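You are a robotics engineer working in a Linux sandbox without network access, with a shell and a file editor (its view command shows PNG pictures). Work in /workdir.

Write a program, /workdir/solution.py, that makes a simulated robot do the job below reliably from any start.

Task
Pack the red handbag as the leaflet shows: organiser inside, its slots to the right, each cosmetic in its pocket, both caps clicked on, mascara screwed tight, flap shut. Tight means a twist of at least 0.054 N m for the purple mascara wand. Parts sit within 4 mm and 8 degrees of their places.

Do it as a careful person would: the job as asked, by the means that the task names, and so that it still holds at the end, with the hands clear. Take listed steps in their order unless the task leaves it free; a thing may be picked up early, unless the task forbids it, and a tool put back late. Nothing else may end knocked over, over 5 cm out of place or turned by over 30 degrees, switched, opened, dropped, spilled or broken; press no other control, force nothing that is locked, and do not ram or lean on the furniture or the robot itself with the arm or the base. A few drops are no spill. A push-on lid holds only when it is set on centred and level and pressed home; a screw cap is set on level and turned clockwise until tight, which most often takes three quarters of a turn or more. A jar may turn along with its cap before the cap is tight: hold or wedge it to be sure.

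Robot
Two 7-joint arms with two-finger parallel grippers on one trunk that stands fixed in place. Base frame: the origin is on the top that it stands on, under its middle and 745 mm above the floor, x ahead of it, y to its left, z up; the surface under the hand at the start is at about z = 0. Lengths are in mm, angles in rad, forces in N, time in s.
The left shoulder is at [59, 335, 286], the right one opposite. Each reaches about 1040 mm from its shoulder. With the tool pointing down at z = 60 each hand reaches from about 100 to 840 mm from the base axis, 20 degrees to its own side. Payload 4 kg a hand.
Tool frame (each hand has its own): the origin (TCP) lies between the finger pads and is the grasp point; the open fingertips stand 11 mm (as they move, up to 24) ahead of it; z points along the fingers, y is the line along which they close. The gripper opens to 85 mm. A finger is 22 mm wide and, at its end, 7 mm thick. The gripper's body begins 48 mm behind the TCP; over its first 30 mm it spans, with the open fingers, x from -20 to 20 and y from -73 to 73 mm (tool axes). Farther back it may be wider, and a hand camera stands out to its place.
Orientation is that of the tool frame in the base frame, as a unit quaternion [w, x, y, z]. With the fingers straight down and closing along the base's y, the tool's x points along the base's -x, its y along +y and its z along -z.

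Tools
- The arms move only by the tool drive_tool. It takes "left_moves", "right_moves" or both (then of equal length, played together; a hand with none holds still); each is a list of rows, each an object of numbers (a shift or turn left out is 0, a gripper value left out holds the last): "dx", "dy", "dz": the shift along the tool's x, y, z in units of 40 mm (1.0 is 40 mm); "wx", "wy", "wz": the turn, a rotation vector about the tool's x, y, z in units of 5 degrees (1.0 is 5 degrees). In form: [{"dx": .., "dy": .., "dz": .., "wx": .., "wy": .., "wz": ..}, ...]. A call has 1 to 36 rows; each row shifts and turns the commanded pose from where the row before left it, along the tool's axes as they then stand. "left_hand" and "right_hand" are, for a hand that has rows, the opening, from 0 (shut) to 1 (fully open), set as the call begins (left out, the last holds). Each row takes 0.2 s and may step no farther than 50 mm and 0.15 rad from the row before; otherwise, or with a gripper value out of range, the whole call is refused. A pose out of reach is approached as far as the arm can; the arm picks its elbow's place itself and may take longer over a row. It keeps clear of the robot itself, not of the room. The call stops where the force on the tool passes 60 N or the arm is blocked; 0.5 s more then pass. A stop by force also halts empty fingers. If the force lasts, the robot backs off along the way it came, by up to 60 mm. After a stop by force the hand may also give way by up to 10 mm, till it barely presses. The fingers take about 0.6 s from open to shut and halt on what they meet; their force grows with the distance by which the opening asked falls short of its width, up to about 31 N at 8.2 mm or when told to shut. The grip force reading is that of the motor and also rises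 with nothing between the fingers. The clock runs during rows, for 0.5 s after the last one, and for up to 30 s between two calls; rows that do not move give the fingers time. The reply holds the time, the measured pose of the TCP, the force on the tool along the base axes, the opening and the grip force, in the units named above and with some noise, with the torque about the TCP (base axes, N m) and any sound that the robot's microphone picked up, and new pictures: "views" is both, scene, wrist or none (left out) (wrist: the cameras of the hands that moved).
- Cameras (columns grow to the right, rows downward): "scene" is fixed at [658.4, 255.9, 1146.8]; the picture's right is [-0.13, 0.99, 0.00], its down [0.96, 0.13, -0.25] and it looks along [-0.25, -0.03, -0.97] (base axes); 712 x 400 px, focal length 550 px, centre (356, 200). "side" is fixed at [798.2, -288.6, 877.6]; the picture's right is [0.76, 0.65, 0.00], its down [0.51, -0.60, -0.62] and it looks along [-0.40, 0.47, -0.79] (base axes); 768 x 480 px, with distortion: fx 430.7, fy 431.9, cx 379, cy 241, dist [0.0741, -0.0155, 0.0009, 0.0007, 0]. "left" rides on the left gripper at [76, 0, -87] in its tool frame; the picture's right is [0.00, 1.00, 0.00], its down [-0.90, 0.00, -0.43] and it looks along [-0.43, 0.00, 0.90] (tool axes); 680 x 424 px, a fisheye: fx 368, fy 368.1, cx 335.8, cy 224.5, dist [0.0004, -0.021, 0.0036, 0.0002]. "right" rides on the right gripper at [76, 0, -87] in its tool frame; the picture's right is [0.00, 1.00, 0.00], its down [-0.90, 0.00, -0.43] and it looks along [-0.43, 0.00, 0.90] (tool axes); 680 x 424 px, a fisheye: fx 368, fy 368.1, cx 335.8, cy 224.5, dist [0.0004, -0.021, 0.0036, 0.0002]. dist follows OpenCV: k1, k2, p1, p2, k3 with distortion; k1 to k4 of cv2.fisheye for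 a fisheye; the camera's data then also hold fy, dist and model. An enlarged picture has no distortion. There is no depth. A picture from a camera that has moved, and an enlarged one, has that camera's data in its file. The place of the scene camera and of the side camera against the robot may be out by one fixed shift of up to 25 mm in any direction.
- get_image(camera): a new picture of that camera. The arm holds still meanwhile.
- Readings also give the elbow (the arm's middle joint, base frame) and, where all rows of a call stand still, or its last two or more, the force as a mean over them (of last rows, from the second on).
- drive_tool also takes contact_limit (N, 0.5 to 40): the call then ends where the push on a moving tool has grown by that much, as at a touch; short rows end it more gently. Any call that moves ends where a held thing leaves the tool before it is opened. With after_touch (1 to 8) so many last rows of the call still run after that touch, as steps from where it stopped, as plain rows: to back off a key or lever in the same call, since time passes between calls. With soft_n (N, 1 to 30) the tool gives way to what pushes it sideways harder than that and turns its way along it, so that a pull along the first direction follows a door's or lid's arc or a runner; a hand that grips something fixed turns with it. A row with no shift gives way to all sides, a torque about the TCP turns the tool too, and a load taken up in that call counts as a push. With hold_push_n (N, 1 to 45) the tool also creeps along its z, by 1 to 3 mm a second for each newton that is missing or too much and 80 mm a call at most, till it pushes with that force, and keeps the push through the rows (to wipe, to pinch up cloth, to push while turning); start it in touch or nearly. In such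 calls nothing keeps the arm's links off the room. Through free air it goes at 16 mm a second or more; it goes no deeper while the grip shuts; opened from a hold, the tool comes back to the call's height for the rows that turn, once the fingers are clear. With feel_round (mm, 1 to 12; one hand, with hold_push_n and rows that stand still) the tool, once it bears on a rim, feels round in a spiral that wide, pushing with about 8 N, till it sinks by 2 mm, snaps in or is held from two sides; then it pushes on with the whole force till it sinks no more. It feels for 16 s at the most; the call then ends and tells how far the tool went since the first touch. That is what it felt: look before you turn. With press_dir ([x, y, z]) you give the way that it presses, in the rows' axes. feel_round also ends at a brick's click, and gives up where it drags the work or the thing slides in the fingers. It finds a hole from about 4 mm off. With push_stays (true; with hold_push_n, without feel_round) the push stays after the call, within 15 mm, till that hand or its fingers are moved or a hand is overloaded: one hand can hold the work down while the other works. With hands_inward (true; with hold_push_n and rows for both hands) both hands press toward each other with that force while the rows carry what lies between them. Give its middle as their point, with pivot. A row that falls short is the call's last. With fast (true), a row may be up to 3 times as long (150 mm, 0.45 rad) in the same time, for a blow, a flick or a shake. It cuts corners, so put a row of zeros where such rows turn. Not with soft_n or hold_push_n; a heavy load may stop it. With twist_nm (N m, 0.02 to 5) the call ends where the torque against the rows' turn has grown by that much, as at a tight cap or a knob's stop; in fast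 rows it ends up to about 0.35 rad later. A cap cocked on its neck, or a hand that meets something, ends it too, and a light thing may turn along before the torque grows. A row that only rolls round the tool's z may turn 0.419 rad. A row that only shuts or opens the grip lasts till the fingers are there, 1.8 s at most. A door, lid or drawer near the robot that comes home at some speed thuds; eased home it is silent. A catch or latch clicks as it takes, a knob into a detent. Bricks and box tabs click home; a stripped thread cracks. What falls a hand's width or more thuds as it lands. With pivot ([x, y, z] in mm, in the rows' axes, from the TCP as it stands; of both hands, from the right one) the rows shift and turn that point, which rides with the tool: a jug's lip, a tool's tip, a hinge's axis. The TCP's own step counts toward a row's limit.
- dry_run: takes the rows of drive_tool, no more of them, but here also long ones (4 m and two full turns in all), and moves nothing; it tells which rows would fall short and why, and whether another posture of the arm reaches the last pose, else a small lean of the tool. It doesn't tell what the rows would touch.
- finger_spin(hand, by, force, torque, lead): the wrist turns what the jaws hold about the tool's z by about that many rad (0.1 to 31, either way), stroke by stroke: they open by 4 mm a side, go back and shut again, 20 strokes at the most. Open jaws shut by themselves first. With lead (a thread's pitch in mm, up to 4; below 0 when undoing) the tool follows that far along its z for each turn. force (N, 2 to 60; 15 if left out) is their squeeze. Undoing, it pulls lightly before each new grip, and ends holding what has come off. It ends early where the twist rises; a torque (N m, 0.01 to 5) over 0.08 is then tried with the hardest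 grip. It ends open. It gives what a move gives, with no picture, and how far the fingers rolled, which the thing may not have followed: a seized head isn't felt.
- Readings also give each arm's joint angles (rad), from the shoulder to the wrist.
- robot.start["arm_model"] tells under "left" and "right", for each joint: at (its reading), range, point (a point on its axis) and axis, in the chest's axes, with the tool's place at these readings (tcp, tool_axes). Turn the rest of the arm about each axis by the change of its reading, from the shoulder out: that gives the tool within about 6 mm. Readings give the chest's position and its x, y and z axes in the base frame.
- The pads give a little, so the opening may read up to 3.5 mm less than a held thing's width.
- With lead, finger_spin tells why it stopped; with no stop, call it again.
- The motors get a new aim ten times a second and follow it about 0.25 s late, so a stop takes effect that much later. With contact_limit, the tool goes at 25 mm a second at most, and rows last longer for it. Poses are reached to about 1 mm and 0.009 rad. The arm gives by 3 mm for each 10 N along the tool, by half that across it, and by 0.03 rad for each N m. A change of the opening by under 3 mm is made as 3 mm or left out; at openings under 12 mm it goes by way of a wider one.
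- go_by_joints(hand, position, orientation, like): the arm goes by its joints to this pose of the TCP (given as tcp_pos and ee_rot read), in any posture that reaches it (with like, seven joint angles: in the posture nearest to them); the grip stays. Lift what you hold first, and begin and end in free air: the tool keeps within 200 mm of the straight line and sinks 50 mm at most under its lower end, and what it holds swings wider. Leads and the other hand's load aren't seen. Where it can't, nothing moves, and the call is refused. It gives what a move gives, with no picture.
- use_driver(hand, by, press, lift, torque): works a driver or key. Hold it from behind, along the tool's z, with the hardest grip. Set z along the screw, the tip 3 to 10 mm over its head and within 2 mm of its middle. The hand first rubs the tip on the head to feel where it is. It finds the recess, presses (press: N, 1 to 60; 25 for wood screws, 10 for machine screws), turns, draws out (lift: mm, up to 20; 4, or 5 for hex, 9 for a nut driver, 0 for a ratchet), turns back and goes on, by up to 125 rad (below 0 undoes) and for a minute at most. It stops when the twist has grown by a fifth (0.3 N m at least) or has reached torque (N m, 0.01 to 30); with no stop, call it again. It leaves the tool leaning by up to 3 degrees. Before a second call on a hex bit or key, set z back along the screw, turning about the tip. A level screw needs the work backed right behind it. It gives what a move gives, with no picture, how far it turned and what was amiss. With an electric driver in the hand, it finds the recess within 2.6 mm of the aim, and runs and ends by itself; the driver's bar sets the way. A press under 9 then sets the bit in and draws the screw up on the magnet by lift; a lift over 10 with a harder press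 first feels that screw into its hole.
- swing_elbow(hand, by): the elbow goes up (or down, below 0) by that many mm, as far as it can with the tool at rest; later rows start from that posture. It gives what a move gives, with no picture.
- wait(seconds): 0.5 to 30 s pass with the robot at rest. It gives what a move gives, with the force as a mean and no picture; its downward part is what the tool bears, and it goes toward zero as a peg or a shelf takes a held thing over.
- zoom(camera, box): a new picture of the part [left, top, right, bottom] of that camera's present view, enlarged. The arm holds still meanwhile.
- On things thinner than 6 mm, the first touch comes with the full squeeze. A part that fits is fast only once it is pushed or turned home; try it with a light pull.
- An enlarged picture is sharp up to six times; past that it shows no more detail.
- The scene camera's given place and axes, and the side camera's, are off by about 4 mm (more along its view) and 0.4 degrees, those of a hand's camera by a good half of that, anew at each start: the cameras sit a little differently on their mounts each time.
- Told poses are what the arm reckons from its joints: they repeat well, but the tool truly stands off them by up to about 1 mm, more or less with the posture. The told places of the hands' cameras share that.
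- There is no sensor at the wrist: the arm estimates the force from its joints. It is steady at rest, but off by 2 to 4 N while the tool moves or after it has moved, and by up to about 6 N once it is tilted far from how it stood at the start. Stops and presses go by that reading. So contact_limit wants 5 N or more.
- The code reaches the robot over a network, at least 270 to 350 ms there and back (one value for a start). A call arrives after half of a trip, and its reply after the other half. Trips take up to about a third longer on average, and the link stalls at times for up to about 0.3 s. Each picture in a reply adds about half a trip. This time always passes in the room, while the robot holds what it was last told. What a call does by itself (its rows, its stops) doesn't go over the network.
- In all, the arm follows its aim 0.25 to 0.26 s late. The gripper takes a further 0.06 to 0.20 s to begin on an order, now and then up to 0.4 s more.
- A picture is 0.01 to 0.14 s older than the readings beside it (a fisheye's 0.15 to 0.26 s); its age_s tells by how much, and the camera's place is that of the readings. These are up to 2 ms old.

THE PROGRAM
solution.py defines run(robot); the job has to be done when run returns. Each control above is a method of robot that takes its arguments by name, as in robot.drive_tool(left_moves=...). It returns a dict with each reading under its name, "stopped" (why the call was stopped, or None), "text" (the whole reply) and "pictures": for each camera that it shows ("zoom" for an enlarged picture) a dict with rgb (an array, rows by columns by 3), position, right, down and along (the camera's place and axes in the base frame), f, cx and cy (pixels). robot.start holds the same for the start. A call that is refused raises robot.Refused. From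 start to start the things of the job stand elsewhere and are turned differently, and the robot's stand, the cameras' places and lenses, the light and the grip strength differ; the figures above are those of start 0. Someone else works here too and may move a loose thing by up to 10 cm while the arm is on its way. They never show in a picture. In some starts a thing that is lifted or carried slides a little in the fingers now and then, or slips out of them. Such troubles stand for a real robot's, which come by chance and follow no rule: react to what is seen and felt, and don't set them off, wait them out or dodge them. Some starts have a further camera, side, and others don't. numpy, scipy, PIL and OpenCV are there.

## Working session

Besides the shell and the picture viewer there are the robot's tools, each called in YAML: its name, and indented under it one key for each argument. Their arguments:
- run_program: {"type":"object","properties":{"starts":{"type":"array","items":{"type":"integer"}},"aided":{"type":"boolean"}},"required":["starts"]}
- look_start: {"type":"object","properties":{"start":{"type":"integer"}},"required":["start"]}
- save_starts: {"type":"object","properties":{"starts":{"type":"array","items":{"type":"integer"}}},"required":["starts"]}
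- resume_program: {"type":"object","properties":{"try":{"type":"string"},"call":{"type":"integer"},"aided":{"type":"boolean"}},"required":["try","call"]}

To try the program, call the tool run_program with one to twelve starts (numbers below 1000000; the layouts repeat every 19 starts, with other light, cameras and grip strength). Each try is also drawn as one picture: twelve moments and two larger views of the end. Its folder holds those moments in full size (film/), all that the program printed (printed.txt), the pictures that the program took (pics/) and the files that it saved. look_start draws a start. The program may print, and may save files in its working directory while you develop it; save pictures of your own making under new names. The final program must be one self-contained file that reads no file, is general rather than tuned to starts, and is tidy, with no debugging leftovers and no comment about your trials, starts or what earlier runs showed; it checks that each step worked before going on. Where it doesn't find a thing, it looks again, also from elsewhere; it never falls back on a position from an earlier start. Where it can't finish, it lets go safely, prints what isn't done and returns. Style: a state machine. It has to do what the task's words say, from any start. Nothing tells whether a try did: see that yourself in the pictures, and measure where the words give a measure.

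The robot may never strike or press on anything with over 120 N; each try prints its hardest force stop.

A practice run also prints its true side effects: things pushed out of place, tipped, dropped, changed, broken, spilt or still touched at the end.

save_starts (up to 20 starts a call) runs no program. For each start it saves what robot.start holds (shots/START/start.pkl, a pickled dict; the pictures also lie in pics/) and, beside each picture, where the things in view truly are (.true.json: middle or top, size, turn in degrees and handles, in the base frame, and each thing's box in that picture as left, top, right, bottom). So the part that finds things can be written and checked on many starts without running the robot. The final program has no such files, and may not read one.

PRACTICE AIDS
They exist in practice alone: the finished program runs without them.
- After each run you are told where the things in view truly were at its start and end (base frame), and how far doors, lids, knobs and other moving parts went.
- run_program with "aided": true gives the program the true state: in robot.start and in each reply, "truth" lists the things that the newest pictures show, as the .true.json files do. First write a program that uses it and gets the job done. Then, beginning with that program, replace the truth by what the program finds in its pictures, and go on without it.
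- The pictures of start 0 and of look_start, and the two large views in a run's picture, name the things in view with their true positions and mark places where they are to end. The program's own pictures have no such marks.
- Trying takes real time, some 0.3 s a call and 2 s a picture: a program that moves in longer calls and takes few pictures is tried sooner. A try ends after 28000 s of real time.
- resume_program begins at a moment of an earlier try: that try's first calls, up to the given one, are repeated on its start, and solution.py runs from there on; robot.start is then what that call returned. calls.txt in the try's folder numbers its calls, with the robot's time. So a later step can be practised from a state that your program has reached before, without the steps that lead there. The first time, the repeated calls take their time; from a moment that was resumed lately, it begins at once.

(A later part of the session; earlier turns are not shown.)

```bash
cd /workdir; cat src/b_view.py src/c_models.py
```

```text
# ---------------------------------------------------------------- pictures

CAMERA_AT = np.array([76.0, 0.0, -87.0])
CAMERA_AXES = unit([[0.0, 1.0, 0.0], [-0.9033, 0.0, -0.4291], [-0.4291, 0.0, 0.9033]])
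DARKER = -np.ones(3) / 3
MIXED = np.array([[0.3, 0.3, 0.3], [1.0, -1.0, 0.0], [0.5, 0.5, -1.0]])


class View:
    """A picture with its camera; mount is that camera's shift and turn away from where it is told to be."""

    def __init__(self, picture, mount):
        self.picture, self.mount = picture, mount
        self.rgb = cv2.GaussianBlur(picture["rgb"].astype(np.float32), (0, 0), 0.7)
        self.height, self.width = self.rgb.shape[:2]
        self.told_axes = np.array([picture[k] for k in ("right", "down", "along")], float)
        self.told_at = np.array(picture["position"], float)
        self.focal = np.array([picture["f"], picture.get("fy", picture["f"])], float)
        self.centre = np.array([picture["cx"], picture["cy"]], float) - 0.5

    def frame(self, mount=None):
        mount = self.mount if mount is None else mount
        return rotvec(mount[3:]) @ self.told_axes, self.told_at + self.told_axes.T @ mount[:3]

    @property
    def eye(self):
        return self.frame()[1]

    def tool(self):
        """The pose of the hand that carries this camera."""
        axes = self.told_axes.T @ CAMERA_AXES
        return self.told_at - axes @ CAMERA_AT, axes

    def project(self, points, mount=None):
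        axes, eye = self.frame(mount)
        q = (np.asarray(points, float) - eye) @ axes.T
        model, k = self.picture.get("model"), self.picture.get("dist")
        if model == "fisheye":
            r = np.hypot(q[..., 0], q[..., 1]) + 1e-9
            a = np.minimum(np.arctan2(r, q[..., 2]), 1.5)
            flat = q[..., :2] * (a * (1 + k[0] * a**2 + k[1] * a**4 + k[2] * a**6 + k[3] * a**8) / r)[..., None]
        else:
            flat = q[..., :2] / np.maximum(q[..., 2:], 1.0)
            if model == "radial":
                r2 = np.minimum((flat**2).sum(-1, keepdims=True), 2.0)
                flat = flat * (1 + k[0] * r2 + k[1] * r2**2)
        return flat * self.focal + self.centre

    def rays(self, pixels):
        flat = (np.asarray(pixels, float) - self.centre) / self.focal
        model, k = self.picture.get("model"), self.picture.get("dist")
        seen = np.linalg.norm(flat, axis=-1, keepdims=True) + 1e-9
        a = seen
        for _ in range(8 * bool(model)):
            a = seen / (1 + k[0] * a**2 + k[1] * a**4 + (k[2] * a**6 + k[3] * a**8) * (model == "fisheye"))
        side, ahead = (np.sin(a), np.cos(a)) if model == "fisheye" else (a, np.ones_like(a))
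        return unit(np.concatenate([flat / seen * side, ahead], -1) @ self.frame()[0])

    def on_level(self, pixels, z):
        rays, eye = self.rays(pixels), self.eye
        return eye + rays * (z - eye[2]) / np.minimum(rays[..., 2:], -1e-3)

    def shows(self, pixels, margin=3):
        return ((pixels >= margin) & (pixels <= [self.width - 1 - margin, self.height - 1 - margin])).all(-1)

    def sample(self, image, pixels):
        flat = pixels.reshape(len(pixels), -1, 2).astype(np.float32)
        found = cv2.remap(image, flat[..., 0], flat[..., 1], cv2.INTER_LINEAR, borderMode=cv2.BORDER_REPLICATE)
        return found.reshape(pixels.shape[:-1] + image.shape[2:])

    def edges(self, points, tangents, outward, reach, sense):
        """Search across each model edge, reach mm either way, for the best step of colour.

        sense is the colour by which the inside exceeds the outside; None takes any step.
        Gives the pixels found, the normals, mm per pixel and the height of each step.
        """
        pixels = self.project(points)
        along = unit(self.project(points + 0.2 * tangents) - pixels)
        normals = np.stack([along[:, 1], -along[:, 0]], 1)
        normals *= np.where(((self.project(points + 0.2 * outward) - pixels) * normals).sum(1) < 0, -1, 1)[:, None]
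        scale = np.maximum((points - self.eye) @ self.told_axes[2], 20.0) / self.focal[0]
        half = int(np.clip(np.ceil(reach / np.median(scale)), 2, 70))
        offsets = np.arange(-half - 2, half + 3)
        grid = pixels[:, None] + offsets[None, :, None] * normals[:, None]
        profile = sum(self.sample(self.rgb, grid + k * along[:, None]) for k in (-3, -1.5, 0, 1.5, 3)) / 5
        step = (profile[:, 1:-3] - profile[:, 3:-1]) * 0.7 + (profile[:, :-4] - profile[:, 4:]) * 0.3
        score = np.linalg.norm(step @ MIXED.T, axis=2) if sense is None else step @ sense
        peaks = np.zeros_like(score)
        inner = score[:, 1:-1]
        peaks[:, 1:-1] = inner * ((inner >= score[:, :-2]) & (inner >= score[:, 2:]))
        best = np.clip((peaks * (1 - 0.5 * (offsets[2:-2] / half) ** 2)).argmax(1), 1, score.shape[1] - 2)
        index = np.arange(len(points))
        before, top, after = (score[index, best + k] for k in (-1, 0, 1))
        fine = np.clip(0.5 * (before - after) / np.minimum(before - 2 * top + after, -1e-3), -0.5, 0.5)
        found = pixels + (best - half + fine)[:, None] * normals
        return found, normals, scale, peaks[index, best] * self.shows(found) * self.shows(pixels)


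def fit_edges(views, outline, guess, spread, reaches=(4.0, 2.0, 1.0, 0.6), mount_spread=None):
    """Fit a model's parameters to the edges in the views, and on request the camera's mount with them.

    outline(parameters, view, hide) gives groups of (points, tangents, outward, sense, visible).
    Gives the parameters and the share of the visible outline that lies on an edge.
    """
    guess, spread = np.array(guess, float), np.array(spread, float)
    count, mount = len(guess), views[0].mount
    if mount_spread is not None:
        guess, spread = np.r_[guess, mount], np.r_[spread, mount_spread]
    now, share = np.zeros(len(guess)), 0.0
    for reach in reaches:
        values = guess + now * spread
        found, total = [], 0
        for view in views:
            for number, (points, tangents, outward, sense, visible) in enumerate(outline(values[:count], view, True)):
                keep = np.flatnonzero(visible & view.shows(view.project(points)))
                if len(keep):
                    pixels, normals, scale, height = view.edges(points[keep], tangents[keep], outward[keep], reach, sense)
                    good = height > 2.5
                    weight = np.clip(height / 10.0, 0.3, 1.0)
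                    found.append((view, number, keep[good], pixels[good], normals[good], scale[good], weight[good]))
                    total += len(keep)
        if sum(len(f[2]) for f in found) < 8:
            return values[:count], 0.0
        weights = np.concatenate([f[6] for f in found])
        pixel_size = np.concatenate([f[5] for f in found])

        def misses(x):
            values = guess + x * spread
            trial = values[count:] if mount_spread is not None else None
            groups = {id(view): outline(values[:count], view, False) for view in views}
            return np.concatenate([((view.project(groups[id(view)][number][0][keep], trial) - pixels) * normals).sum(1)
                                   * scale for view, number, keep, pixels, normals, scale, _ in found])

        miss = misses(now)
        slopes = np.stack([(misses(now + 0.01 * e) - miss) / 0.01 for e in np.eye(len(now))], 1)
        change, width = np.zeros(len(now)), np.maximum(0.25 * reach, 0.5 * pixel_size)
        for _ in range(12):
            w = weights / (1 + ((miss + slopes @ change) / width) ** 2) ** 2 / (3.0 * width) ** 2
            change = -np.linalg.solve(slopes.T @ (slopes * w[:, None]) + np.eye(len(now)), slopes.T @ (w * miss) + now)
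        now = now + change
        share = float((np.abs(miss + slopes @ change) < np.maximum(0.35, 0.8 * pixel_size)).sum() / total)
        if mount_spread is not None:
            mount[:] = (guess + now * spread)[count:]
    return (guess + now * spread)[:count], share


def ring(centre, radius, count=36, axes=np.eye(3)):
    """Points, tangents and outward directions of a circle about the third of the axes."""
    a = np.arange(count) * 2 * np.pi / count
    outward = np.cos(a)[:, None] * axes[:, 0] + np.sin(a)[:, None] * axes[:, 1]
    return np.asarray(centre) + radius * outward, np.cross(axes[:, 2], outward), outward


def oblong(centre, half_x, half_y, corner=0.0, counts=(10, 10)):
    """The same for a level rectangle with rounded corners."""
    parts = []
    for k in range(4):
        out, tangent = heading(k * np.pi / 2), heading((k + 1) * np.pi / 2)
        depth, half = (half_x, half_y) if k % 2 == 0 else (half_y, half_x)
        s = (np.arange(counts[k % 2]) + 0.5) / counts[k % 2] * 2 - 1
        points = depth * out + s[:, None] * (half - max(corner, 1.0)) * tangent
        parts.append((points, np.tile(tangent, (len(s), 1)), np.tile(out, (len(s), 1))))
        if corner > 3:
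            arc = np.array([heading((k + a) * np.pi / 2) for a in (0.15, 0.38, 0.62, 0.85)])
            parts.append(((depth - corner) * out + (half - corner) * tangent + corner * arc, np.cross(UP, arc), arc))
    points, tangents, outward = (np.concatenate(p) for p in zip(*parts))
    return points + centre, tangents, outward


def joined(curves):
    return tuple(np.concatenate(p) for p in zip(*curves))


def placed(curve, origin, axes):
    points, tangents, outward = curve
    return points @ axes.T + origin, tangents @ axes.T, outward @ axes.T
# ---------------------------------------------------------------- the things of the job
# The bag's frame has x toward its front and y toward the right end of the leaflet's drawings.

BOARD_TOP, HOLE_FLOOR, RIM = 22.0, 10.0, 137.0
BOARD_AT, BOARD_HALF = np.array([-10.0, 0.0, 0.0]), (160.0, 380.0)
BAG_HALF, BAG_CORNER, BAG_WALL, BAG_FLOOR = (44.2, 123.6), 28.0, 3.0, 25.0
HINGE, FLAP_OPEN = np.array([-46.0, 0.0, 140.0]), np.radians(172.0)
FLAP_LONG, FLAP_LIP, FLAP_HALF = 96.0, 66.0, 127.0
DECK, TAB_TOP, POCKET_DEPTH = 35.0, 100.0, 30.0
STAND_AT = np.array([95.0, -260.0, 0.0])

GOLD, RED, PURPLE = np.array([0.5, 0.3, -0.8]), np.array([0.9, -0.7, -0.2]), np.array([0.2, -0.8, 0.6])
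TEAL, ORANGE, PINK = np.array([-0.9, 0.5, 0.4]), np.array([0.8, 0.0, -0.8]), np.array([0.8, -0.8, 0.0])


class Turned:
    """A round thing, as sections (from, to, radius at from, radius at to, colour) along its axis."""

    def __init__(self, name, colour, sections, grip):
        self.name, self.colour, self.sections, self.grip = name, colour, sections, grip
        self.length = sections[-1][1]
        self.radius = max(s[2] for s in sections)
        self.heights = np.array([z for s in sections for z in (s[0] + 1e-3, s[1] - 1e-3)])
        self.radii = np.array([r for s in sections for r in s[2:4]])
        self.half = (self.radius, self.radius)

    def width_at(self, z):
        return 2 * float(np.interp(z, self.heights, self.radii))

    def distance(self, q):
        """Roughly the signed distance of points given in the thing's own frame."""
        side = np.hypot(q[..., 0], q[..., 1])
        return np.min([np.maximum(side - max(s[2:4]), np.maximum(s[0] - q[..., 2], q[..., 2] - s[1]))
                       for s in self.sections], 0)

    def hulls(self):
        return [(np.r_[ring([0, 0, z0], r0, 12)[0], ring([0, 0, z1], r1, 12)[0]], sense)
                for z0, z1, r0, r1, sense in self.sections]

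    def outline(self, eye, hide):
        """The contour as seen from eye, all in the thing's own frame."""
        groups, away = [], max(np.hypot(eye[0], eye[1]), self.radius + 0.5)
        toward = np.arctan2(eye[1], eye[0])
        for k, (z0, z1, r0, r1, sense) in enumerate(self.sections):
            share = np.linspace(0, 1, max(2, int((z1 - z0) / 2.5)) + 2)[1:-1, None]
            curves, visible = [], []
            for side in (-1, 1):
                out = heading(toward + side * np.arccos(r0 / away))
                points = (z0 + share * (z1 - z0)) * UP + (r0 + share * (r1 - r0)) * out
                tangent = unit((z1 - z0) * UP + (r1 - r0) * out)
                curves.append((points, np.tile(tangent, (len(share), 1)), np.tile(out, (len(share), 1))))
                visible.append(np.full(len(share), r0 == r1 and away > r0 + 3))
            below = self.sections[k - 1][3] if k else 0.0
            above = self.sections[k + 1][2] if k + 1 < len(self.sections) else 0.0
            for z, r, face, step in ((z0, r0, -1.0, r0 - below), (z1, r1, 1.0, r1 - above)):
                if step > 1.0:
                    points, tangents, out = ring([0, 0, z - 0.3 * face], r - 0.2, 32)
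                    curves.append((points, tangents, out + face * UP))
                    visible.append(((eye - points) * out).sum(1) * (eye[2] - z) * face < 0)
            curve, visible = joined(curves), np.concatenate(visible)
            if hide:
                visible &= unhidden(curve[0] + 0.5 * curve[2], eye, self.distance, self.length + 10, 1.5)
            groups.append((*curve, sense, visible))
        return groups


class Slab:
    """A flat box that stands on its edge, long along its x."""

    def __init__(self, name, colour, sense, half, length, grip):
        self.name, self.colour, self.sense, self.half, self.length, self.grip = name, colour, sense, half, length, grip
        self.radius = float(np.hypot(*half))

    def distance(self, q):
        return box_distance(q, *self.half, 0.0, self.length)

    def hulls(self):
        return [(box_corners(*self.half, 0.0, self.length), self.sense)]

    def outline(self, eye, hide):
        half, middle = np.array([*self.half, self.length / 2]), UP * self.length / 2
        curves, visible = [], []
        for k in range(3):
            along, first, second = np.roll(np.eye(3), -k, 0)
            s = np.linspace(-1, 1, max(4, int(half[k] / 1.5)))[:, None] * (half[k] - 2.0)
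            for a in (first, -first):
                for b in (second, -second):
                    centre = middle + (a + b) * half
                    curves.append((centre + s * along, np.tile(along, (len(s), 1)), np.tile(a + b, (len(s), 1))))
                    visible.append(np.full(len(s), ((eye - centre) @ a) * ((eye - centre) @ b) < 0))
        return [(*joined(curves), self.sense, np.concatenate(visible))]


LIPSTICK = Turned("lipstick", "gold", [(0, 34, 9.5, 9.5, GOLD), (34, 56.5, 6.9, 6.9, GOLD), (56.5, 65, 5.7, 5.7, RED),
                                       (65, 71, 5.7, 2.0, RED)], grip=43.0)
MASCARA = Turned("mascara", "purple", [(0, 62, 8.0, 8.0, PURPLE)], grip=46.0)
PERFUME = Turned("perfume", "teal", [(0, 56, 11.5, 11.5, TEAL), (56, 68, 7.6, 7.6, None), (68, 80, 6.2, 6.2, None)],
                 grip=44.0)
SERUM = Turned("serum", "orange", [(0, 50, 14.0, 14.0, ORANGE), (50, 55, 13.0, 9.0, ORANGE), (55, 69, 9.5, 9.5, None),
                                   (69, 93, 6.0, 6.0, None)], grip=57.0)
LIPSTICK_CAP = Turned("lipstick cap", "gold", [(0, 42, 9.5, 9.5, GOLD)], grip=28.0)
PERFUME_CAP = Turned("perfume cap", "teal", [(0, 26, 11.5, 11.5, TEAL)], grip=10.0)
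WAND = Turned("mascara wand", "purple", [(0, 18, 2.6, 2.6, DARKER), (18, 48, 1.6, 1.6, DARKER),
                                         (48, 83, 8.0, 8.0, PURPLE)], grip=62.0)
CARTON = Slab("highlighter carton", "pink", PINK, (23.0, 8.0), 72.0, grip=56.0)
COMPACT = Slab("blusher compact", "black", DARKER, (22.0, 6.0), 60.0, grip=46.0)

POCKETS = {LIPSTICK: -96.0, MASCARA: -64.0, PERFUME: -31.0, SERUM: 33.0, CARTON: 69.0, COMPACT: 101.0}
RESTS = {LIPSTICK: (15, -330, 10), MASCARA: (15, -260, 10), PERFUME: (15, -190, 10), LIPSTICK_CAP: (95, -330, 10),
         WAND: (95, -260, 28), PERFUME_CAP: (95, -190, 22), SERUM: (60, 200, 22), CARTON: (-50, 220, 10),
         COMPACT: (-50, 300, 10)}
PLAY = 0.4


def box_distance(q, half_x, half_y, low, high, corner=0.0):
    flat = np.abs(q[..., :2]) - [half_x - corner, half_y - corner]
    side = np.linalg.norm(np.maximum(flat, 0), axis=-1) + np.minimum(flat.max(-1), 0) - corner
    height = np.maximum(low - q[..., 2], q[..., 2] - high)
    return np.hypot(np.maximum(side, 0), np.maximum(height, 0)) + np.minimum(np.maximum(side, height), 0)


def box_corners(half_x, half_y, low, high):
    return np.array([[x, y, z] for x in (-half_x, half_x) for y in (-half_y, half_y) for z in (low, high)])


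def unhidden(points, eye, distance, reach, step):
    lines = points[:, None] + unit(eye - points)[:, None] * np.arange(step, reach, step)[None, :, None]
    return distance(lines).min(1) > 0


class Place:
    """Where a thing is: its origin and its axes."""

    def __init__(self, origin, axes):
        self.origin, self.axes = np.array(origin, float), np.array(axes, float)

    @classmethod
    def level(cls, x, y, z, yaw=0.0):
        return cls([x, y, z], about_z(yaw))

    @property
    def yaw(self):
        return float(np.arctan2(self.axes[1, 0], self.axes[0, 0]))

    @property
    def axis(self):
        return self.axes[:, 2]

    def out(self, q):
        return np.asarray(q, float) @ self.axes.T + self.origin

    def within(self, p):
        return (np.asarray(p, float) - self.origin) @ self.axes

    def nudged(self, change):
        """Shifted, and turned about its origin, by amounts along its own axes."""
        return Place(self.out(change[:3]), self.axes @ rotvec(change[3:]))

    def __matmul__(self, inner):
        return Place(self.out(inner.origin), self.axes @ inner.axes)

    def inverse(self):
        return Place(self.within(np.zeros(3)), self.axes.T)


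def mouth(thing, centre):
    """The edge of the pocket or hole that takes this thing."""
    if isinstance(thing, Slab):
        return oblong(centre, thing.half[0] + 0.5, thing.half[1] + 0.55, counts=(5, 12))
    return ring(centre, thing.radius + PLAY)


class Organiser:
    name, colour, length, half, radius = "organiser", "beige", TAB_TOP, (33.0, 116.0), 118.0
    mouths = joined([mouth(thing, [0, y, DECK]) for thing, y in POCKETS.items()])
    border = oblong([0, 0, DECK], 33.0, 116.0, 16.5, (6, 36))

    def distance(self, q):
        return np.minimum(box_distance(q, 33, 116, 0, DECK, 16.5), box_distance(q, 22, 5, DECK, TAB_TOP))

    def hulls(self):
        border = oblong([0, 0, 0], 33.0, 116.0, 16.5, (1, 4))[0]
        return [(np.r_[border, border + DECK * UP], None), (box_corners(22, 5, DECK, TAB_TOP), None)]

    def outline(self, eye, hide):
        facing_away = ((self.border[0] - eye) * self.border[2]).sum(1) > 0
        groups = [(*self.mouths, DARKER, np.ones(len(self.mouths[0]), bool)), (*self.border, None, facing_away)]
        if hide:
            for points, _, _, _, visible in groups:
                visible &= unhidden(points, eye, lambda q: box_distance(q, 23, 6, 0, TAB_TOP + 1), 110, 3.0)
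        return groups


class Bag:
    name, colour = "handbag", "red"
    rim = oblong([0, 0, RIM - 0.7], *BAG_HALF, BAG_CORNER, (10, 40))

    def __init__(self):
        self.flap = FLAP_OPEN

    def flap_place(self, angle=None):
        return Place(HINGE, rotvec([0, -(self.flap if angle is None else angle), 0]))

    def flap_distance(self, q):
        q = self.flap_place().within(q)
        return np.minimum(box_distance(q - [FLAP_LONG / 2, 0, 0], FLAP_LONG / 2, FLAP_HALF, -2.5, 2.5),
                          box_distance(q - [FLAP_LONG - 2.5, 0, 0], 2.5, FLAP_HALF, -FLAP_LIP, 0))

    def distance(self, q):
        inside = box_distance(q, BAG_HALF[0] - BAG_WALL, BAG_HALF[1] - BAG_WALL, BAG_FLOOR, 999, BAG_CORNER - BAG_WALL)
        shell = np.maximum(box_distance(q, *BAG_HALF, BOARD_TOP, RIM, BAG_CORNER), -inside)
        return np.minimum(shell, self.flap_distance(q))

    def hulls(self):
        rim = oblong([0, 0, 0], *BAG_HALF, BAG_CORNER, (1, 5))[0]
        flap = self.flap_place()
        parts = [np.r_[rim + BOARD_TOP * UP, rim + RIM * UP]]
        for y in (-0.75, -0.25, 0.25, 0.75):
            parts.append(flap.out(box_corners(FLAP_LONG / 2, FLAP_HALF / 4, -2, 2) + [FLAP_LONG / 2, y * FLAP_HALF, 0]))
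            parts.append(flap.out(box_corners(2, FLAP_HALF / 4, -FLAP_LIP, 0) + [FLAP_LONG - 2, y * FLAP_HALF, 0]))
        return [(part, RED) for part in parts]

    def outline(self, eye, hide):
        points, _, outward = self.rim
        visible = (((points - eye) * outward).sum(1) > 0) & (points[:, 0] > -30)
        return [(*self.rim, RED, visible)]


ORGANISER = Organiser()


def finger_distance(q, opening):
    """Signed distance to the fingers and their nearest links, in the tool's frame."""
    back, out = tip_reach(opening) - q[..., 2], np.abs(q[..., 1]) - opening / 2
    thick = np.interp(back, [0, 6, 6.5, 39, 44, 48, 110], [7, 7, 13.3, 13.3, 28, 32, 50])
    wide = np.interp(back, [37, 38, 60, 66], [11, 14, 15, 20])
    return np.maximum.reduce([-back, -out, out - thick, np.abs(q[..., 0]) - wide])


def hand_points(opening):
    """Points on the outside of the hand and wrist, in the tool's frame."""
    tip, half = tip_reach(opening), opening / 2
    profile = [(half, tip, 11), (half + 7, tip, 11), (half + 7, tip - 6.5, 11), (half + 13.3, tip - 7, 11),
               (half + 13.3, tip - 39, 11), (half + 28, tip - 44, 12), (half + 32, tip - 49, 14),
               (66 + opening / 12, -68 - opening / 6, 12), (42, -95, 20)]
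    inner = [(half, tip, 11), (half, tip - 38, 11), (half + 3, tip - 45, 15), (20, -50, 19), (20, -80, 20)]
    points = []
    for line in (profile, inner):
        for a, b in zip(np.array(line[:-1]), np.array(line[1:])):
            for share in np.linspace(0, 1, int(np.linalg.norm(b - a) / 5) + 2):
                y, z, x = a + share * (b - a)
                points += [(x * across, y * side, z) for across in (-1, -0.5, 0, 0.5, 1) for side in (-1, 1)]
    for z in np.arange(-88, -320, -16):
        points += ring([0, 0, z], 39 if z > -170 else 47, 16)[0].tolist()
    for x0, x1, y, z0, z1 in ((-20, 20, 20, -47, -47), (-56, -30, 18, -84, -128), (60, 102, 22, -79, -124),
                              (40, 86, 46, -124, -175)):
        points += [(x, s, z) for x in np.linspace(x0, x1, 5) for s in np.linspace(-y, y, 5) for z in np.linspace(z0, z1, 3)]
    return np.unique(np.round(points, 1), axis=0)


def outline_of(thing, place, view, hide, screen=None):
    """A thing's outline in the base frame; screen gives the distance to whatever else may hide it."""
    groups = []
    for *curve, sense, visible in thing.outline(place.within(view.eye), hide):
        points, tangents, outward = placed(curve, place.origin, place.axes)
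        if hide and screen is not None and visible.any():
            visible = visible.copy()
            visible[visible] = unhidden(points[visible] + 0.8 * outward[visible], view.eye,
                                        lambda p: screen(p, view), 220, 2.5)
        groups.append((points, tangents, outward, sense, visible))
    return groups


def fit_place(views, thing, guess, spread, screen=None, reaches=(4.0, 2.0, 1.0, 0.6), mount_spread=None):
    """Refine a thing's place; spread says how far it may shift along and turn about each of its axes."""
    free = np.flatnonzero(spread)

    def moved(values):
        change = np.zeros(6)
        change[free] = values
        return guess.nudged(change)

    values, share = fit_edges(views, lambda v, view, hide: outline_of(thing, moved(v), view, hide, screen),
                              np.zeros(len(free)), np.array(spread, float)[free], reaches, mount_spread)
    return moved(values), share
```

```bash
cd /workdir; cat dev/dv.py dev/exp.py dev/mont.py; cat solution.py; cat show_truth.py
```

```text
"""dev helpers: wraps robot to log calls"""
import sys,pickle,numpy as np,glob
np.set_printoptions(precision=2,suppress=True,linewidth=200)
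def extra(r):
    keep=[l for l in r['text'].split('\n') if not l.startswith(('t:','left_','right_','chest','left joints','right joints','stops so far'))]
    return ' | '.join(keep)
class Log:
    def __init__(s,robot,verbose=True):
        s.r=robot; s.start=dict(robot.start); s.Refused=robot.Refused; s.n=0; s.k=0; s.truth={}; s.v=verbose
        if 'arm_model' not in s.start: s.start['arm_model']=pickle.load(open('/workdir/shots/0/start.pkl','rb'))['arm_model']
        s.upd(robot.start); s.last=robot.start
    def upd(s,r):
        for t in r.get('truth') or []: s.truth[t['name']]=t
    def __getattr__(s,name):
        def f(**k):
            r=getattr(s.r,name)(**k); s.n+=1; s.upd(r)
            if 'left_tcp_pos' in r: s.last=r
            if name in('zoom','get_image'):
                pic=dict(list(r['pictures'].values())[0]); pic['cam']=k['camera']; pic['truth']=r.get('truth'); pic['reading']={a:v for a,v in s.last.items() if a not in('pictures','truth','text')}
                pickle.dump(pic,open('shot%03d.pkl'%s.k,'wb'))
                if s.v: print(' #%d shot %d'%(s.n,s.k),k['camera'])
                s.k+=1
            elif s.v and name!='dry_run':
                h=k.get('hand') or ('right' if 'right_moves' in k else 'left')
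                o={a:v for a,v in k.items() if not a.endswith('_moves') and a not in('position','orientation','like','hand')}
                print(' #%d'%s.n,name[:5],h[0],len(k.get(h+'_moves',[])),o or '',r[h+'_tcp_pos'],'F',r[h+'_contact_force'],'M',r[h+'_moment'],'op',r[h+'_opening'],r[h+'_gripper_force'],r['stopped'] or '',extra(r),'t',r['t'])
            return r
        return f
def source(*parts):
    return '\n\n'.join(open(f).read() for f in sorted(glob.glob('/workdir/src/*.py')) if not parts or f.split('/')[-1][0] in parts)
def load(run,i): return pickle.load(open(glob.glob('/workdir/runs/%03d_*'%run)[0]+'/shot%03d.pkl'%i,'rb'))
def overlay(view,groups,s=1.0,gain=1.3):
    import cv2
    im=np.clip(255*(view.picture['rgb'][...,::-1]/255.)**(1/gain),0,255).astype(np.uint8)
    im=cv2.resize(im,None,fx=s,fy=s,interpolation=cv2.INTER_CUBIC if s>=1 else cv2.INTER_AREA)
    for g in groups:
        px=(view.project(g[0])+.5)*s-.5
        for (x,y),v in zip(px,g[4]):
            if abs(x)<5000 and abs(y)<5000 and v: cv2.circle(im,(int(x*16),int(y*16)),14,(0,255,0),-1,cv2.LINE_AA,4)
    return im
def sheet(ims,cols,out='/workdir/my/a.png'):
    import cv2
    h=max(i.shape[0] for i in ims); w=max(i.shape[1] for i in ims)
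    I=[cv2.copyMakeBorder(i,0,h-i.shape[0],0,w-i.shape[1],0) for i in ims]
    while len(I)%cols: I.append(I[0]*0)
    cv2.imwrite(out,np.vstack([np.hstack(I[k:k+cols]) for k in range(0,len(I),cols)]))
import sys; sys.path.insert(0,'/workdir/dev')
from dv import *
exec(source('a','b','c'))
rad=np.radians
NAMES={LIPSTICK:'gold lipstick',MASCARA:'purple mascara',PERFUME:'teal perfume spray',SERUM:'orange serum bottle',LIPSTICK_CAP:'gold lipstick cap',PERFUME_CAP:'teal perfume cap',WAND:'purple mascara wand',CARTON:'pink highlighter carton',COMPACT:'black blusher compact',ORGANISER:'beige organiser'}
class X:
    def __init__(s,robot,mount=None):
        s.robot=Log(robot); s.L=Arm(s.robot,'left'); s.R=Arm(s.robot,'right'); s.T=s.robot.truth; s.mount=np.zeros(6) if mount is None else np.array(mount); s.k=0
        s.fish=pickle.load(open('/workdir/shots/0/start.pkl','rb'))['pictures']['left']
    def true(s,th):
        t=s.T[NAMES[th]]; return Place.level(*t['centre'][:2],t['foot_top_z'][0],rad(t['yaw']-90))
    def bag(s):
        t=s.T['red handbag']; return Place.level(*t['centre'][:2],0,rad(t['yaw']-90))
    def zoom(s,pts,m=12):
        v=View(s.fish,np.zeros(6)); tp,ta=s.L.pose(); v.told_axes=CAMERA_AXES@ta.T; v.told_at=tp+ta@CAMERA_AT
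        c=v.project(np.array(pts,float)); lo=np.maximum(c.min(0)-m,0); hi=np.minimum(c.max(0)+m,[680,424])
        v=View(s.robot.zoom(camera='left',box=[*map(float,lo),*map(float,hi)])['pictures']['zoom'],s.mount); v.opening=s.L.opening; return v
    def screen(s,p,view):
        return finger_distance(Place(*view.tool()).within(p),view.opening)-0.5
    def draw(s,view,*pairs):
        g=[]
        for th,pl in pairs: g+=outline_of(th,pl,view,True,s.screen)
        cv2.imwrite('ov%02d.png'%s.k,overlay(view,g)); s.k+=1
    def travel(s,p,psi,z=250,**k):
        ax=tool_axes(psi); L=s.L
        return L.path([(at_height(L.aim_p,max(z,L.aim_p[2])),None,40),(at_height(p,max(z,p[2])),ax,45),(p,ax,40)],**k)
    def tell(s,*ths):
        s.robot.get_image(camera='left')
        for th in ths: print('TRUE',s.T[NAMES.get(th,th)])
def corners(th,pl): return pl.out(np.concatenate([h[0] for h in th.hulls()]))
import sys,cv2,numpy as np,glob
def mont(files,out,cols=2,w=None,label=True):
    I=[cv2.imread(f) for f in files]
    w=w or max(i.shape[1] for i in I)
    I=[cv2.resize(i,(w,int(round(i.shape[0]*w/i.shape[1]))),interpolation=cv2.INTER_AREA if i.shape[1]>w else cv2.INTER_CUBIC) for i in I]
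    h=max(i.shape[0] for i in I)
    I=[cv2.copyMakeBorder(i,0,h-i.shape[0],0,0,0) for i in I]
    if label:
        for i,f in zip(I,files): cv2.putText(i,f.split('/')[-1][:-4],(3,14),0,0.45,(0,255,255),1)
    while len(I)%cols: I.append(I[0]*0)
    cv2.imwrite(out,np.vstack([np.hstack(I[k:k+cols]) for k in range(0,len(I),cols)]))
if __name__=='__main__':
    run=glob.glob('/workdir/runs/%03d_*'%int(sys.argv[1]))[0]; cols=int(sys.argv[2]); w=int(sys.argv[3])
    fs=[]
    for a in sys.argv[4:]:
        if a.isdigit(): fs+=sorted(glob.glob(run+'/pics/%03d_*.png'%int(a)))
        else: fs+=sorted(glob.glob(run+'/'+a))
    mont(fs,'/workdir/my/a.png',cols,w)
exec(open('/workdir/dev/exp.py').read())
def run(robot):
    x=X(robot); L=x.L
    x.R.jump([330,-400,400],0.); L.jump([330,290,330],0.)
    bag=x.bag(); V=[]
    for psi in (0,-1.5,-2.9):
        o=x.true(ORGANISER); x.travel(at_height(o.origin-40*heading(psi),230),psi,230,settle=2); V.append(x.zoom(corners(ORGANISER,o)))
    o,sh=fit_place(V,ORGANISER,o,[3,3,0,0,0,.03],x.screen,(6,4,2,1,.6),[3,3,3,.006,.006,.006]); print('org',o.origin,o.yaw,sh,list(x.mount))
    x.travel(at_height(o.origin,190),o.yaw,230,opening=30,settle=2)
    o=x.true(ORGANISER); v=x.zoom(corners(ORGANISER,o)); o,sh=fit_place([v],ORGANISER,o,[3,3,0,0,0,.03],x.screen); print('org',o.origin,o.yaw,sh)
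    L.go(o.out([0,0,96]),tool_axes(o.yaw),step=20,settle=2); L.grip(0)
    rel=Place(L.aim_p,L.aim_r).inverse()@o
    x.travel(at_height(bag.origin,260),bag.yaw,310,settle=2)
    h=Place(*L.pose())@rel
    v=x.zoom(corners(ORGANISER,h)); h2,sh=fit_place([v],ORGANISER,h,[3,1,3,.01,.05,.01],x.screen); print('held',h.within(h2.origin),np.degrees(unrot(h.axes.T@h2.axes)),sh)
    B=Bag(); b2,sh=fit_place([v],B,bag,[3,3,0,0,0,.02],x.screen); print('bag',b2.origin,b2.yaw,sh); x.draw(v,(ORGANISER,h2),(B,b2))
    L.go(at_height(bag.origin,140),step=25); L.go(at_height(bag.origin,105),step=4,contact_limit=6); print(L.pose()[0][2]-96)
    L.grip(30); L.go(at_height(bag.origin,230),step=30,settle=2)
    x.tell(ORGANISER)
    o=x.true(ORGANISER); v=x.zoom(corners(ORGANISER,o)); o,sh=fit_place([v],ORGANISER,o,[3,3,3,0,0,.03],x.screen); print('org',o.origin,o.yaw,sh); x.draw(v,(ORGANISER,o))
    for th in (PERFUME,MASCARA,LIPSTICK):
        t=x.true(th); psi=bag.yaw if th is PERFUME else bag.yaw-rad(90)
        w=th.width_at(th.grip+4)
        x.travel(at_height(t.origin,150),psi,230,opening=w+14,settle=2)
        v=x.zoom(corners(th,t)); t,sh=fit_place([v],th,t,[3,3,0,0,0,0],x.screen); print(th.name,t.origin,sh); x.draw(v,(th,t))
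        L.go(t.out([0,0,th.grip+23.7]),step=20,settle=2); L.grip(0)
        rel=Place(L.aim_p,L.aim_r).inverse()@t
        goal=o.out([0,POCKETS[th],DECK]); psi=o.yaw+rad(90); up=th.grip+23.7
        x.travel(goal+[0,0,up+25],psi,260,settle=3)
        h=Place(*L.pose())@rel
        v=x.zoom(np.r_[corners(th,h),o.out([[-30,-116,DECK],[30,-116,DECK],[30,-15,DECK],[-30,-15,DECK]])])
        h2,sh=fit_place([v],th,h,[1,1,1,.02,.02,0],x.screen); print('held',h2.origin-h.origin,np.degrees(unrot(h2.axes@h.axes.T)),sh)
        o2,sh=fit_place([v],ORGANISER,o,[2,2,0.5,0,0,.005],x.screen,(2,1,.6)); print('org',o2.origin,o2.yaw,sh); x.draw(v,(ORGANISER,o2),(th,h2))
        d=o2.out([0,POCKETS[th],DECK])-h2.origin; print('shift',d)
        L.go(L.aim_p+[d[0],d[1],d[2]+4],step=15,settle=2)
        L.go(at_height(L.aim_p,93+23.7),step=3,contact_limit=6)
        L.grip(w+5); L.go(at_height(L.aim_p,200),step=25); x.tell(th,ORGANISER)
import json,glob,pickle,sys
for s in (map(int,sys.argv[1:]) if len(sys.argv)>1 else range(19)):
    th={}
    for f in glob.glob(f'shots/{s}/pics/*.true.json'):
        for t in json.load(open(f))['things']: th[t['name']]=t
    d=pickle.load(open(f'shots/{s}/start.pkl','rb'))
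    print('==',s,list(d['pictures']),d['left_tcp_pos'],d['right_tcp_pos'],d['chest position'],d['pictures']['scene']['position'],d['pictures']['scene']['rgb'].shape,d['pictures']['left']['rgb'].shape, d['pictures']['left']['f'])
    for n,t in sorted(th.items()):
        print('  %-26s'%n,t['centre'],t.get('size'),t.get('yaw'),t.get('tilt'),t.get('foot_top_z'),t.get('now',''),t.get('pivot',''))
```

```bash
cd /workdir; cat runs/010_start17/printed.txt | cut -c1-260; ls runs/010_start17; tail -5 runs/010_start17/calls.txt
```

```text
 #1 go_by r 0  [330.4, -399.9, 399.9] F [0.2, 0.7, -1.2] M [0.13, 0.02, 0.02] op 85.3 0.2   t 6.9
 #2 go_by l 0  [330.3, 289.8, 329.6] F [0.3, 0.6, 0.7] M [0.18, 0.14, -0.22] op 85.3 0.0   t 15.4
 #3 drive l 9  [199.8, 30.3, 229.8] F [0.5, 1.3, -0.8] M [0.04, -0.02, 0.03] op 85.3 0.1   t 18.0
 #4 shot 0 left
 #5 drive l 15  [236.9, 69.4, 229.5] F [-0.6, 0.6, 0.2] M [0.18, 0.01, 0.08] op 85.3 0.1   t 22.3
 #6 shot 1 left
 #7 drive l 15  [279.1, 39.8, 230.1] F [-2.5, 1.1, -0.3] M [-0.02, -0.35, 0.11] op 85.3 0.1   t 26.7
 #8 shot 2 left
org [239.36  30.97  22.  ] -0.011022751402354723 0.951073985680191 [np.float64(-0.5390777509898748), np.float64(-0.54846353050658), np.float64(-2.4106419250834117), np.float64(0.0016239111432463508), np.float64(0.0002222629393886187), np.float64(-0.00016506514
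 #9 drive l 25 {'left_hand': 0.35294117647058826} [239.3, 31.3, 190.6] F [0.8, 0.3, -0.7] M [0.15, 0.03, 0.06] op 29.6 0.1   t 33.1
 #10 shot 3 left
org [239.08  30.84  22.  ] -0.011275121224304411 0.9638157894736842
 #11 drive l 6  [238.7, 31.5, 118.1] F [0.0, -0.2, 1.0] M [0.22, -0.11, 0.2] op 29.6 0.1   t 35.6
 #12 drive l 1 {'left_hand': 0.0} [238.8, 31.4, 118.2] F [-0.5, 0.0, 0.7] M [0.21, -0.12, 0.14] op 8.0 22.1   t 37.1
 #13 drive l 18  [348.0, 287.0, 261.1] F [-0.4, -0.5, -0.2] M [0.17, -0.15, 0.22] op 8.0 22.6   t 41.5
 #14 shot 4 left
held [ 0.21  0.54 -0.25] [0.14 0.29 0.09] 0.9668874172185431
bag [348. 287.   0.] -0.017453292519943295 0.0
 #15 drive l 5  [348.4, 286.9, 140.0] F [-0.9, 0.9, -1.6] M [0.1, -0.24, 0.19] op 8.0 22.1   t 44.0
 #16 drive l 9 {'contact_limit': 6} [349.0, 286.7, 124.4] F [-0.6, 0.0, 0.7] M [0.23, -0.02, 0.19] op 8.0 21.7 stopped in row 6 (left hand): the force on the tool changed by as much as was asked; the commanded pose now lies on the row's line, as far along as t
28.400000000000006
 #17 drive l 1 {'left_hand': 0.35294117647058826} [348.9, 286.7, 124.4] F [-0.3, -0.1, 0.0] M [0.23, -0.08, 0.18] op 30.4 0.1   t 47.3
 #18 drive l 6  [347.4, 286.8, 230.0] F [-0.7, 0.6, -1.4] M [0.18, -0.06, -0.02] op 30.4 0.1   t 49.3
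 #19 shot 5 left
TRUE {'name': 'beige organiser', 'centre': [351.0, 287.0, 78.0], 'size': [232.0, 66.0, 100.0], 'yaw': 89.0, 'tilt': 0, 'foot_top_z': [28.0, 128.0]}
 #20 shot 6 left
org [349.3  286.9   28.15] -0.015659602434151213 0.9046052631578947
 #21 drive l 10 {'left_hand': 0.43529411764705883} [360.6, 97.7, 149.5] F [-0.4, 0.2, 0.1] M [0.11, -0.08, 0.03] op 37.2 0.1   t 53.2
 #22 shot 7 left
perfume [360.47  97.29  10.  ] 0.6146788990825688
 #23 drive l 6  [360.2, 97.9, 77.1] F [-0.3, -0.1, 1.4] M [0.23, -0.17, -0.01] op 37.2 0.1   t 55.8
 #24 drive l 1 {'left_hand': 0.0} [360.3, 97.8, 77.4] F [-0.2, -0.3, 1.7] M [0.24, -0.15, -0.01] op 22.9 22.1   t 57.3
 #25 drive l 25  [348.3, 256.5, 156.2] F [-0.7, 0.0, -0.1] M [0.07, -0.08, 0.14] op 22.9 21.4   t 63.1
 #26 shot 8 left
held [ 0.23  0.21 -0.31] [-0.39 -0.53 -0.  ] 0.7349397590361446
org [349.72 287.16  28.14] -0.015586103878901367 0.056451612903225805
shift [  0.23  -0.64 -25.23]
 #27 drive l 4  [349.0, 255.2, 134.6] F [-1.0, 0.3, 0.7] M [0.14, -0.16, 0.19] op 22.9 21.7   t 65.3
 #28 drive l 6 {'contact_limit': 6} [348.9, 255.2, 116.6] F [-0.3, -0.2, -0.1] M [0.14, -0.22, 0.3] op 22.9 21.2   t 67.3
 #29 drive l 1 {'left_hand': 0.32941176470588235} [349.1, 255.2, 116.6] F [-0.5, -0.5, 0.0] M [0.29, -0.23, 0.2] op 27.5 0.0   t 69.1
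 #30 drive l 4  [348.8, 255.6, 200.8] F [-0.2, 0.9, -1.4] M [0.03, -0.08, 0.03] op 27.5 0.1   t 70.7
 #31 shot 9 left
TRUE {'name': 'teal perfume spray', 'centre': [350.0, 255.0, 75.0], 'size': [23.0, 23.0, 80.0], 'yaw': 179.0, 'tilt': 0, 'foot_top_z': [35.0, 115.0]}
TRUE {'name': 'beige organiser', 'centre': [351.0, 287.0, 78.0], 'size': [232.0, 66.0, 100.0], 'yaw': 89.0, 'tilt': 0, 'foot_top_z': [28.0, 128.0]}
 #32 drive l 30 {'left_hand': 0.35294117647058826} [359.9, 27.2, 149.9] F [0.2, 0.0, 0.8] M [0.31, -0.01, 0.05] op 30.9 0.0   t 78.1
 #33 shot 10 left
mascara [359.12  28.06  10.  ] 0.6
 #34 drive l 6  [359.4, 28.6, 79.7] F [0.6, 0.8, -0.5] M [0.15, -0.02, 0.16] op 30.9 0.0   t 80.7
 #35 drive l 1 {'left_hand': 0.0} [359.5, 28.5, 79.9] F [0.6, 0.8, -0.2] M [0.15, -0.01, 0.17] op 15.1 21.7   t 82.1
 #36 drive l 36  [348.2, 223.6, 158.1] F [1.4, 0.3, -0.8] M [0.21, 0.21, 0.25] op 15.1 22.0   t 90.1
 #37 shot 11 left
held [-0.35  0.01  0.  ] [-0.03  0.06 -0.  ] 0.4897959183673469
org [350.08 287.18  28.14] -0.015763746102760063 0.2391304347826087
shift [  1.18  -0.44 -25.27]
 #38 drive l 4  [349.8, 222.5, 136.8] F [-1.5, -0.8, 1.2] M [0.33, -0.23, 0.12] op 15.1 22.1   t 92.3
 #39 drive l 7 {'contact_limit': 6} [349.7, 223.0, 115.8] F [1.4, -0.5, 0.8] M [0.28, 0.22, 0.08] op 15.1 22.0   t 94.5
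 #40 drive l 1 {'left_hand': 0.24705882352941178} [350.0, 222.6, 116.3] F [0.8, -0.1, 0.5] M [0.13, 0.14, 0.1] op 20.4 0.0   t 96.3
 #41 drive l 4  [349.4, 223.1, 199.9] F [-0.2, 1.3, -1.3] M [-0.17, -0.03, 0.18] op 20.4 0.0   t 97.9
 #42 shot 12 left
TRUE {'name': 'purple mascara', 'centre': [350.0, 224.0, 66.0], 'size': [16.0, 16.0, 62.0], 'yaw': -91.0, 'tilt': 0, 'foot_top_z': [35.0, 97.0]}
TRUE {'name': 'beige organiser', 'centre': [351.0, 287.0, 78.0], 'size': [232.0, 66.0, 100.0], 'yaw': 89.0, 'tilt': 0, 'foot_top_z': [28.0, 128.0]}
 #43 drive l 30 {'left_hand': 0.3270588235294118} [359.6, -42.6, 149.9] F [-0.5, -0.9, 0.2] M [0.4, -0.07, 0.22] op 27.5 0.0   t 105.2
 #44 shot 13 left
lipstick [358.23 -41.92  10.  ] 0.65625
 #45 drive l 6  [358.8, -42.5, 76.4] F [-0.1, 0.2, -0.7] M [0.19, -0.03, 0.06] op 27.5 0.1   t 107.8
 #46 drive l 1 {'left_hand': 0.0} [358.8, -42.5, 76.6] F [-0.3, 0.2, -0.5] M [0.19, -0.03, 0.06] op 13.7 21.9   t 109.2
 #47 drive l 36  [348.5, 191.0, 154.8] F [-0.2, 0.4, 0.6] M [0.13, 0.02, -0.1] op 13.7 21.0   t 117.2
 #48 shot 14 left
held [-0.52  0.52 -0.23] [ 0.11  0.22 -0.  ] 0.8103448275862069
org [349.88 287.93  28.32] -0.015763314782630624 0.45569620253164556
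shift [  0.22   0.84 -24.63]
 #49 drive l 4  [348.5, 191.5, 134.3] F [-1.5, 0.5, 1.1] M [0.13, -0.28, 0.02] op 13.7 22.1   t 119.4
 #50 drive l 6 {'contact_limit': 6} [348.7, 191.6, 116.1] F [0.3, -0.3, 0.0] M [0.19, 0.11, 0.16] op 13.7 21.7   t 121.5
 #51 drive l 1 {'left_hand': 0.2211764705882353} [349.0, 191.4, 116.4] F [0.3, -0.3, 0.1] M [0.2, 0.11, 0.15] op 18.5 0.0   t 123.2
 #52 drive l 4  [348.7, 191.8, 200.7] F [0.7, 0.1, -1.5] M [0.12, 0.07, -0.01] op 18.5 0.1   t 124.8
 #53 shot 15 left
TRUE {'name': 'gold lipstick', 'centre': [349.0, 191.0, 71.0], 'size': [19.0, 19.0, 71.0], 'yaw': -91.0, 'tilt': 0, 'foot_top_z': [35.0, 106.0]}
TRUE {'name': 'beige organiser', 'centre': [351.0, 287.0, 78.0], 'size': [232.0, 66.0, 100.0], 'yaw': 89.0, 'tilt': 0, 'foot_top_z': [28.0, 128.0]}
calls.txt
film
film.png
ov00.png
ov01.png
ov02.png
ov03.png
ov04.png
ov05.png
ov06.png
ov07.png
pics
printed.txt
shot000.pkl
shot001.pkl
shot002.pkl
shot003.pkl
shot004.pkl
shot005.pkl
shot006.pkl
shot007.pkl
shot008.pkl
shot009.pkl
shot010.pkl
shot011.pkl
shot012.pkl
shot013.pkl
shot014.pkl
shot015.pkl
solution.py
49 119.4 s drive_tool
50 121.5 s drive_tool
51 123.2 s drive_tool
52 124.8 s drive_tool
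53 125.1 s get_image
```

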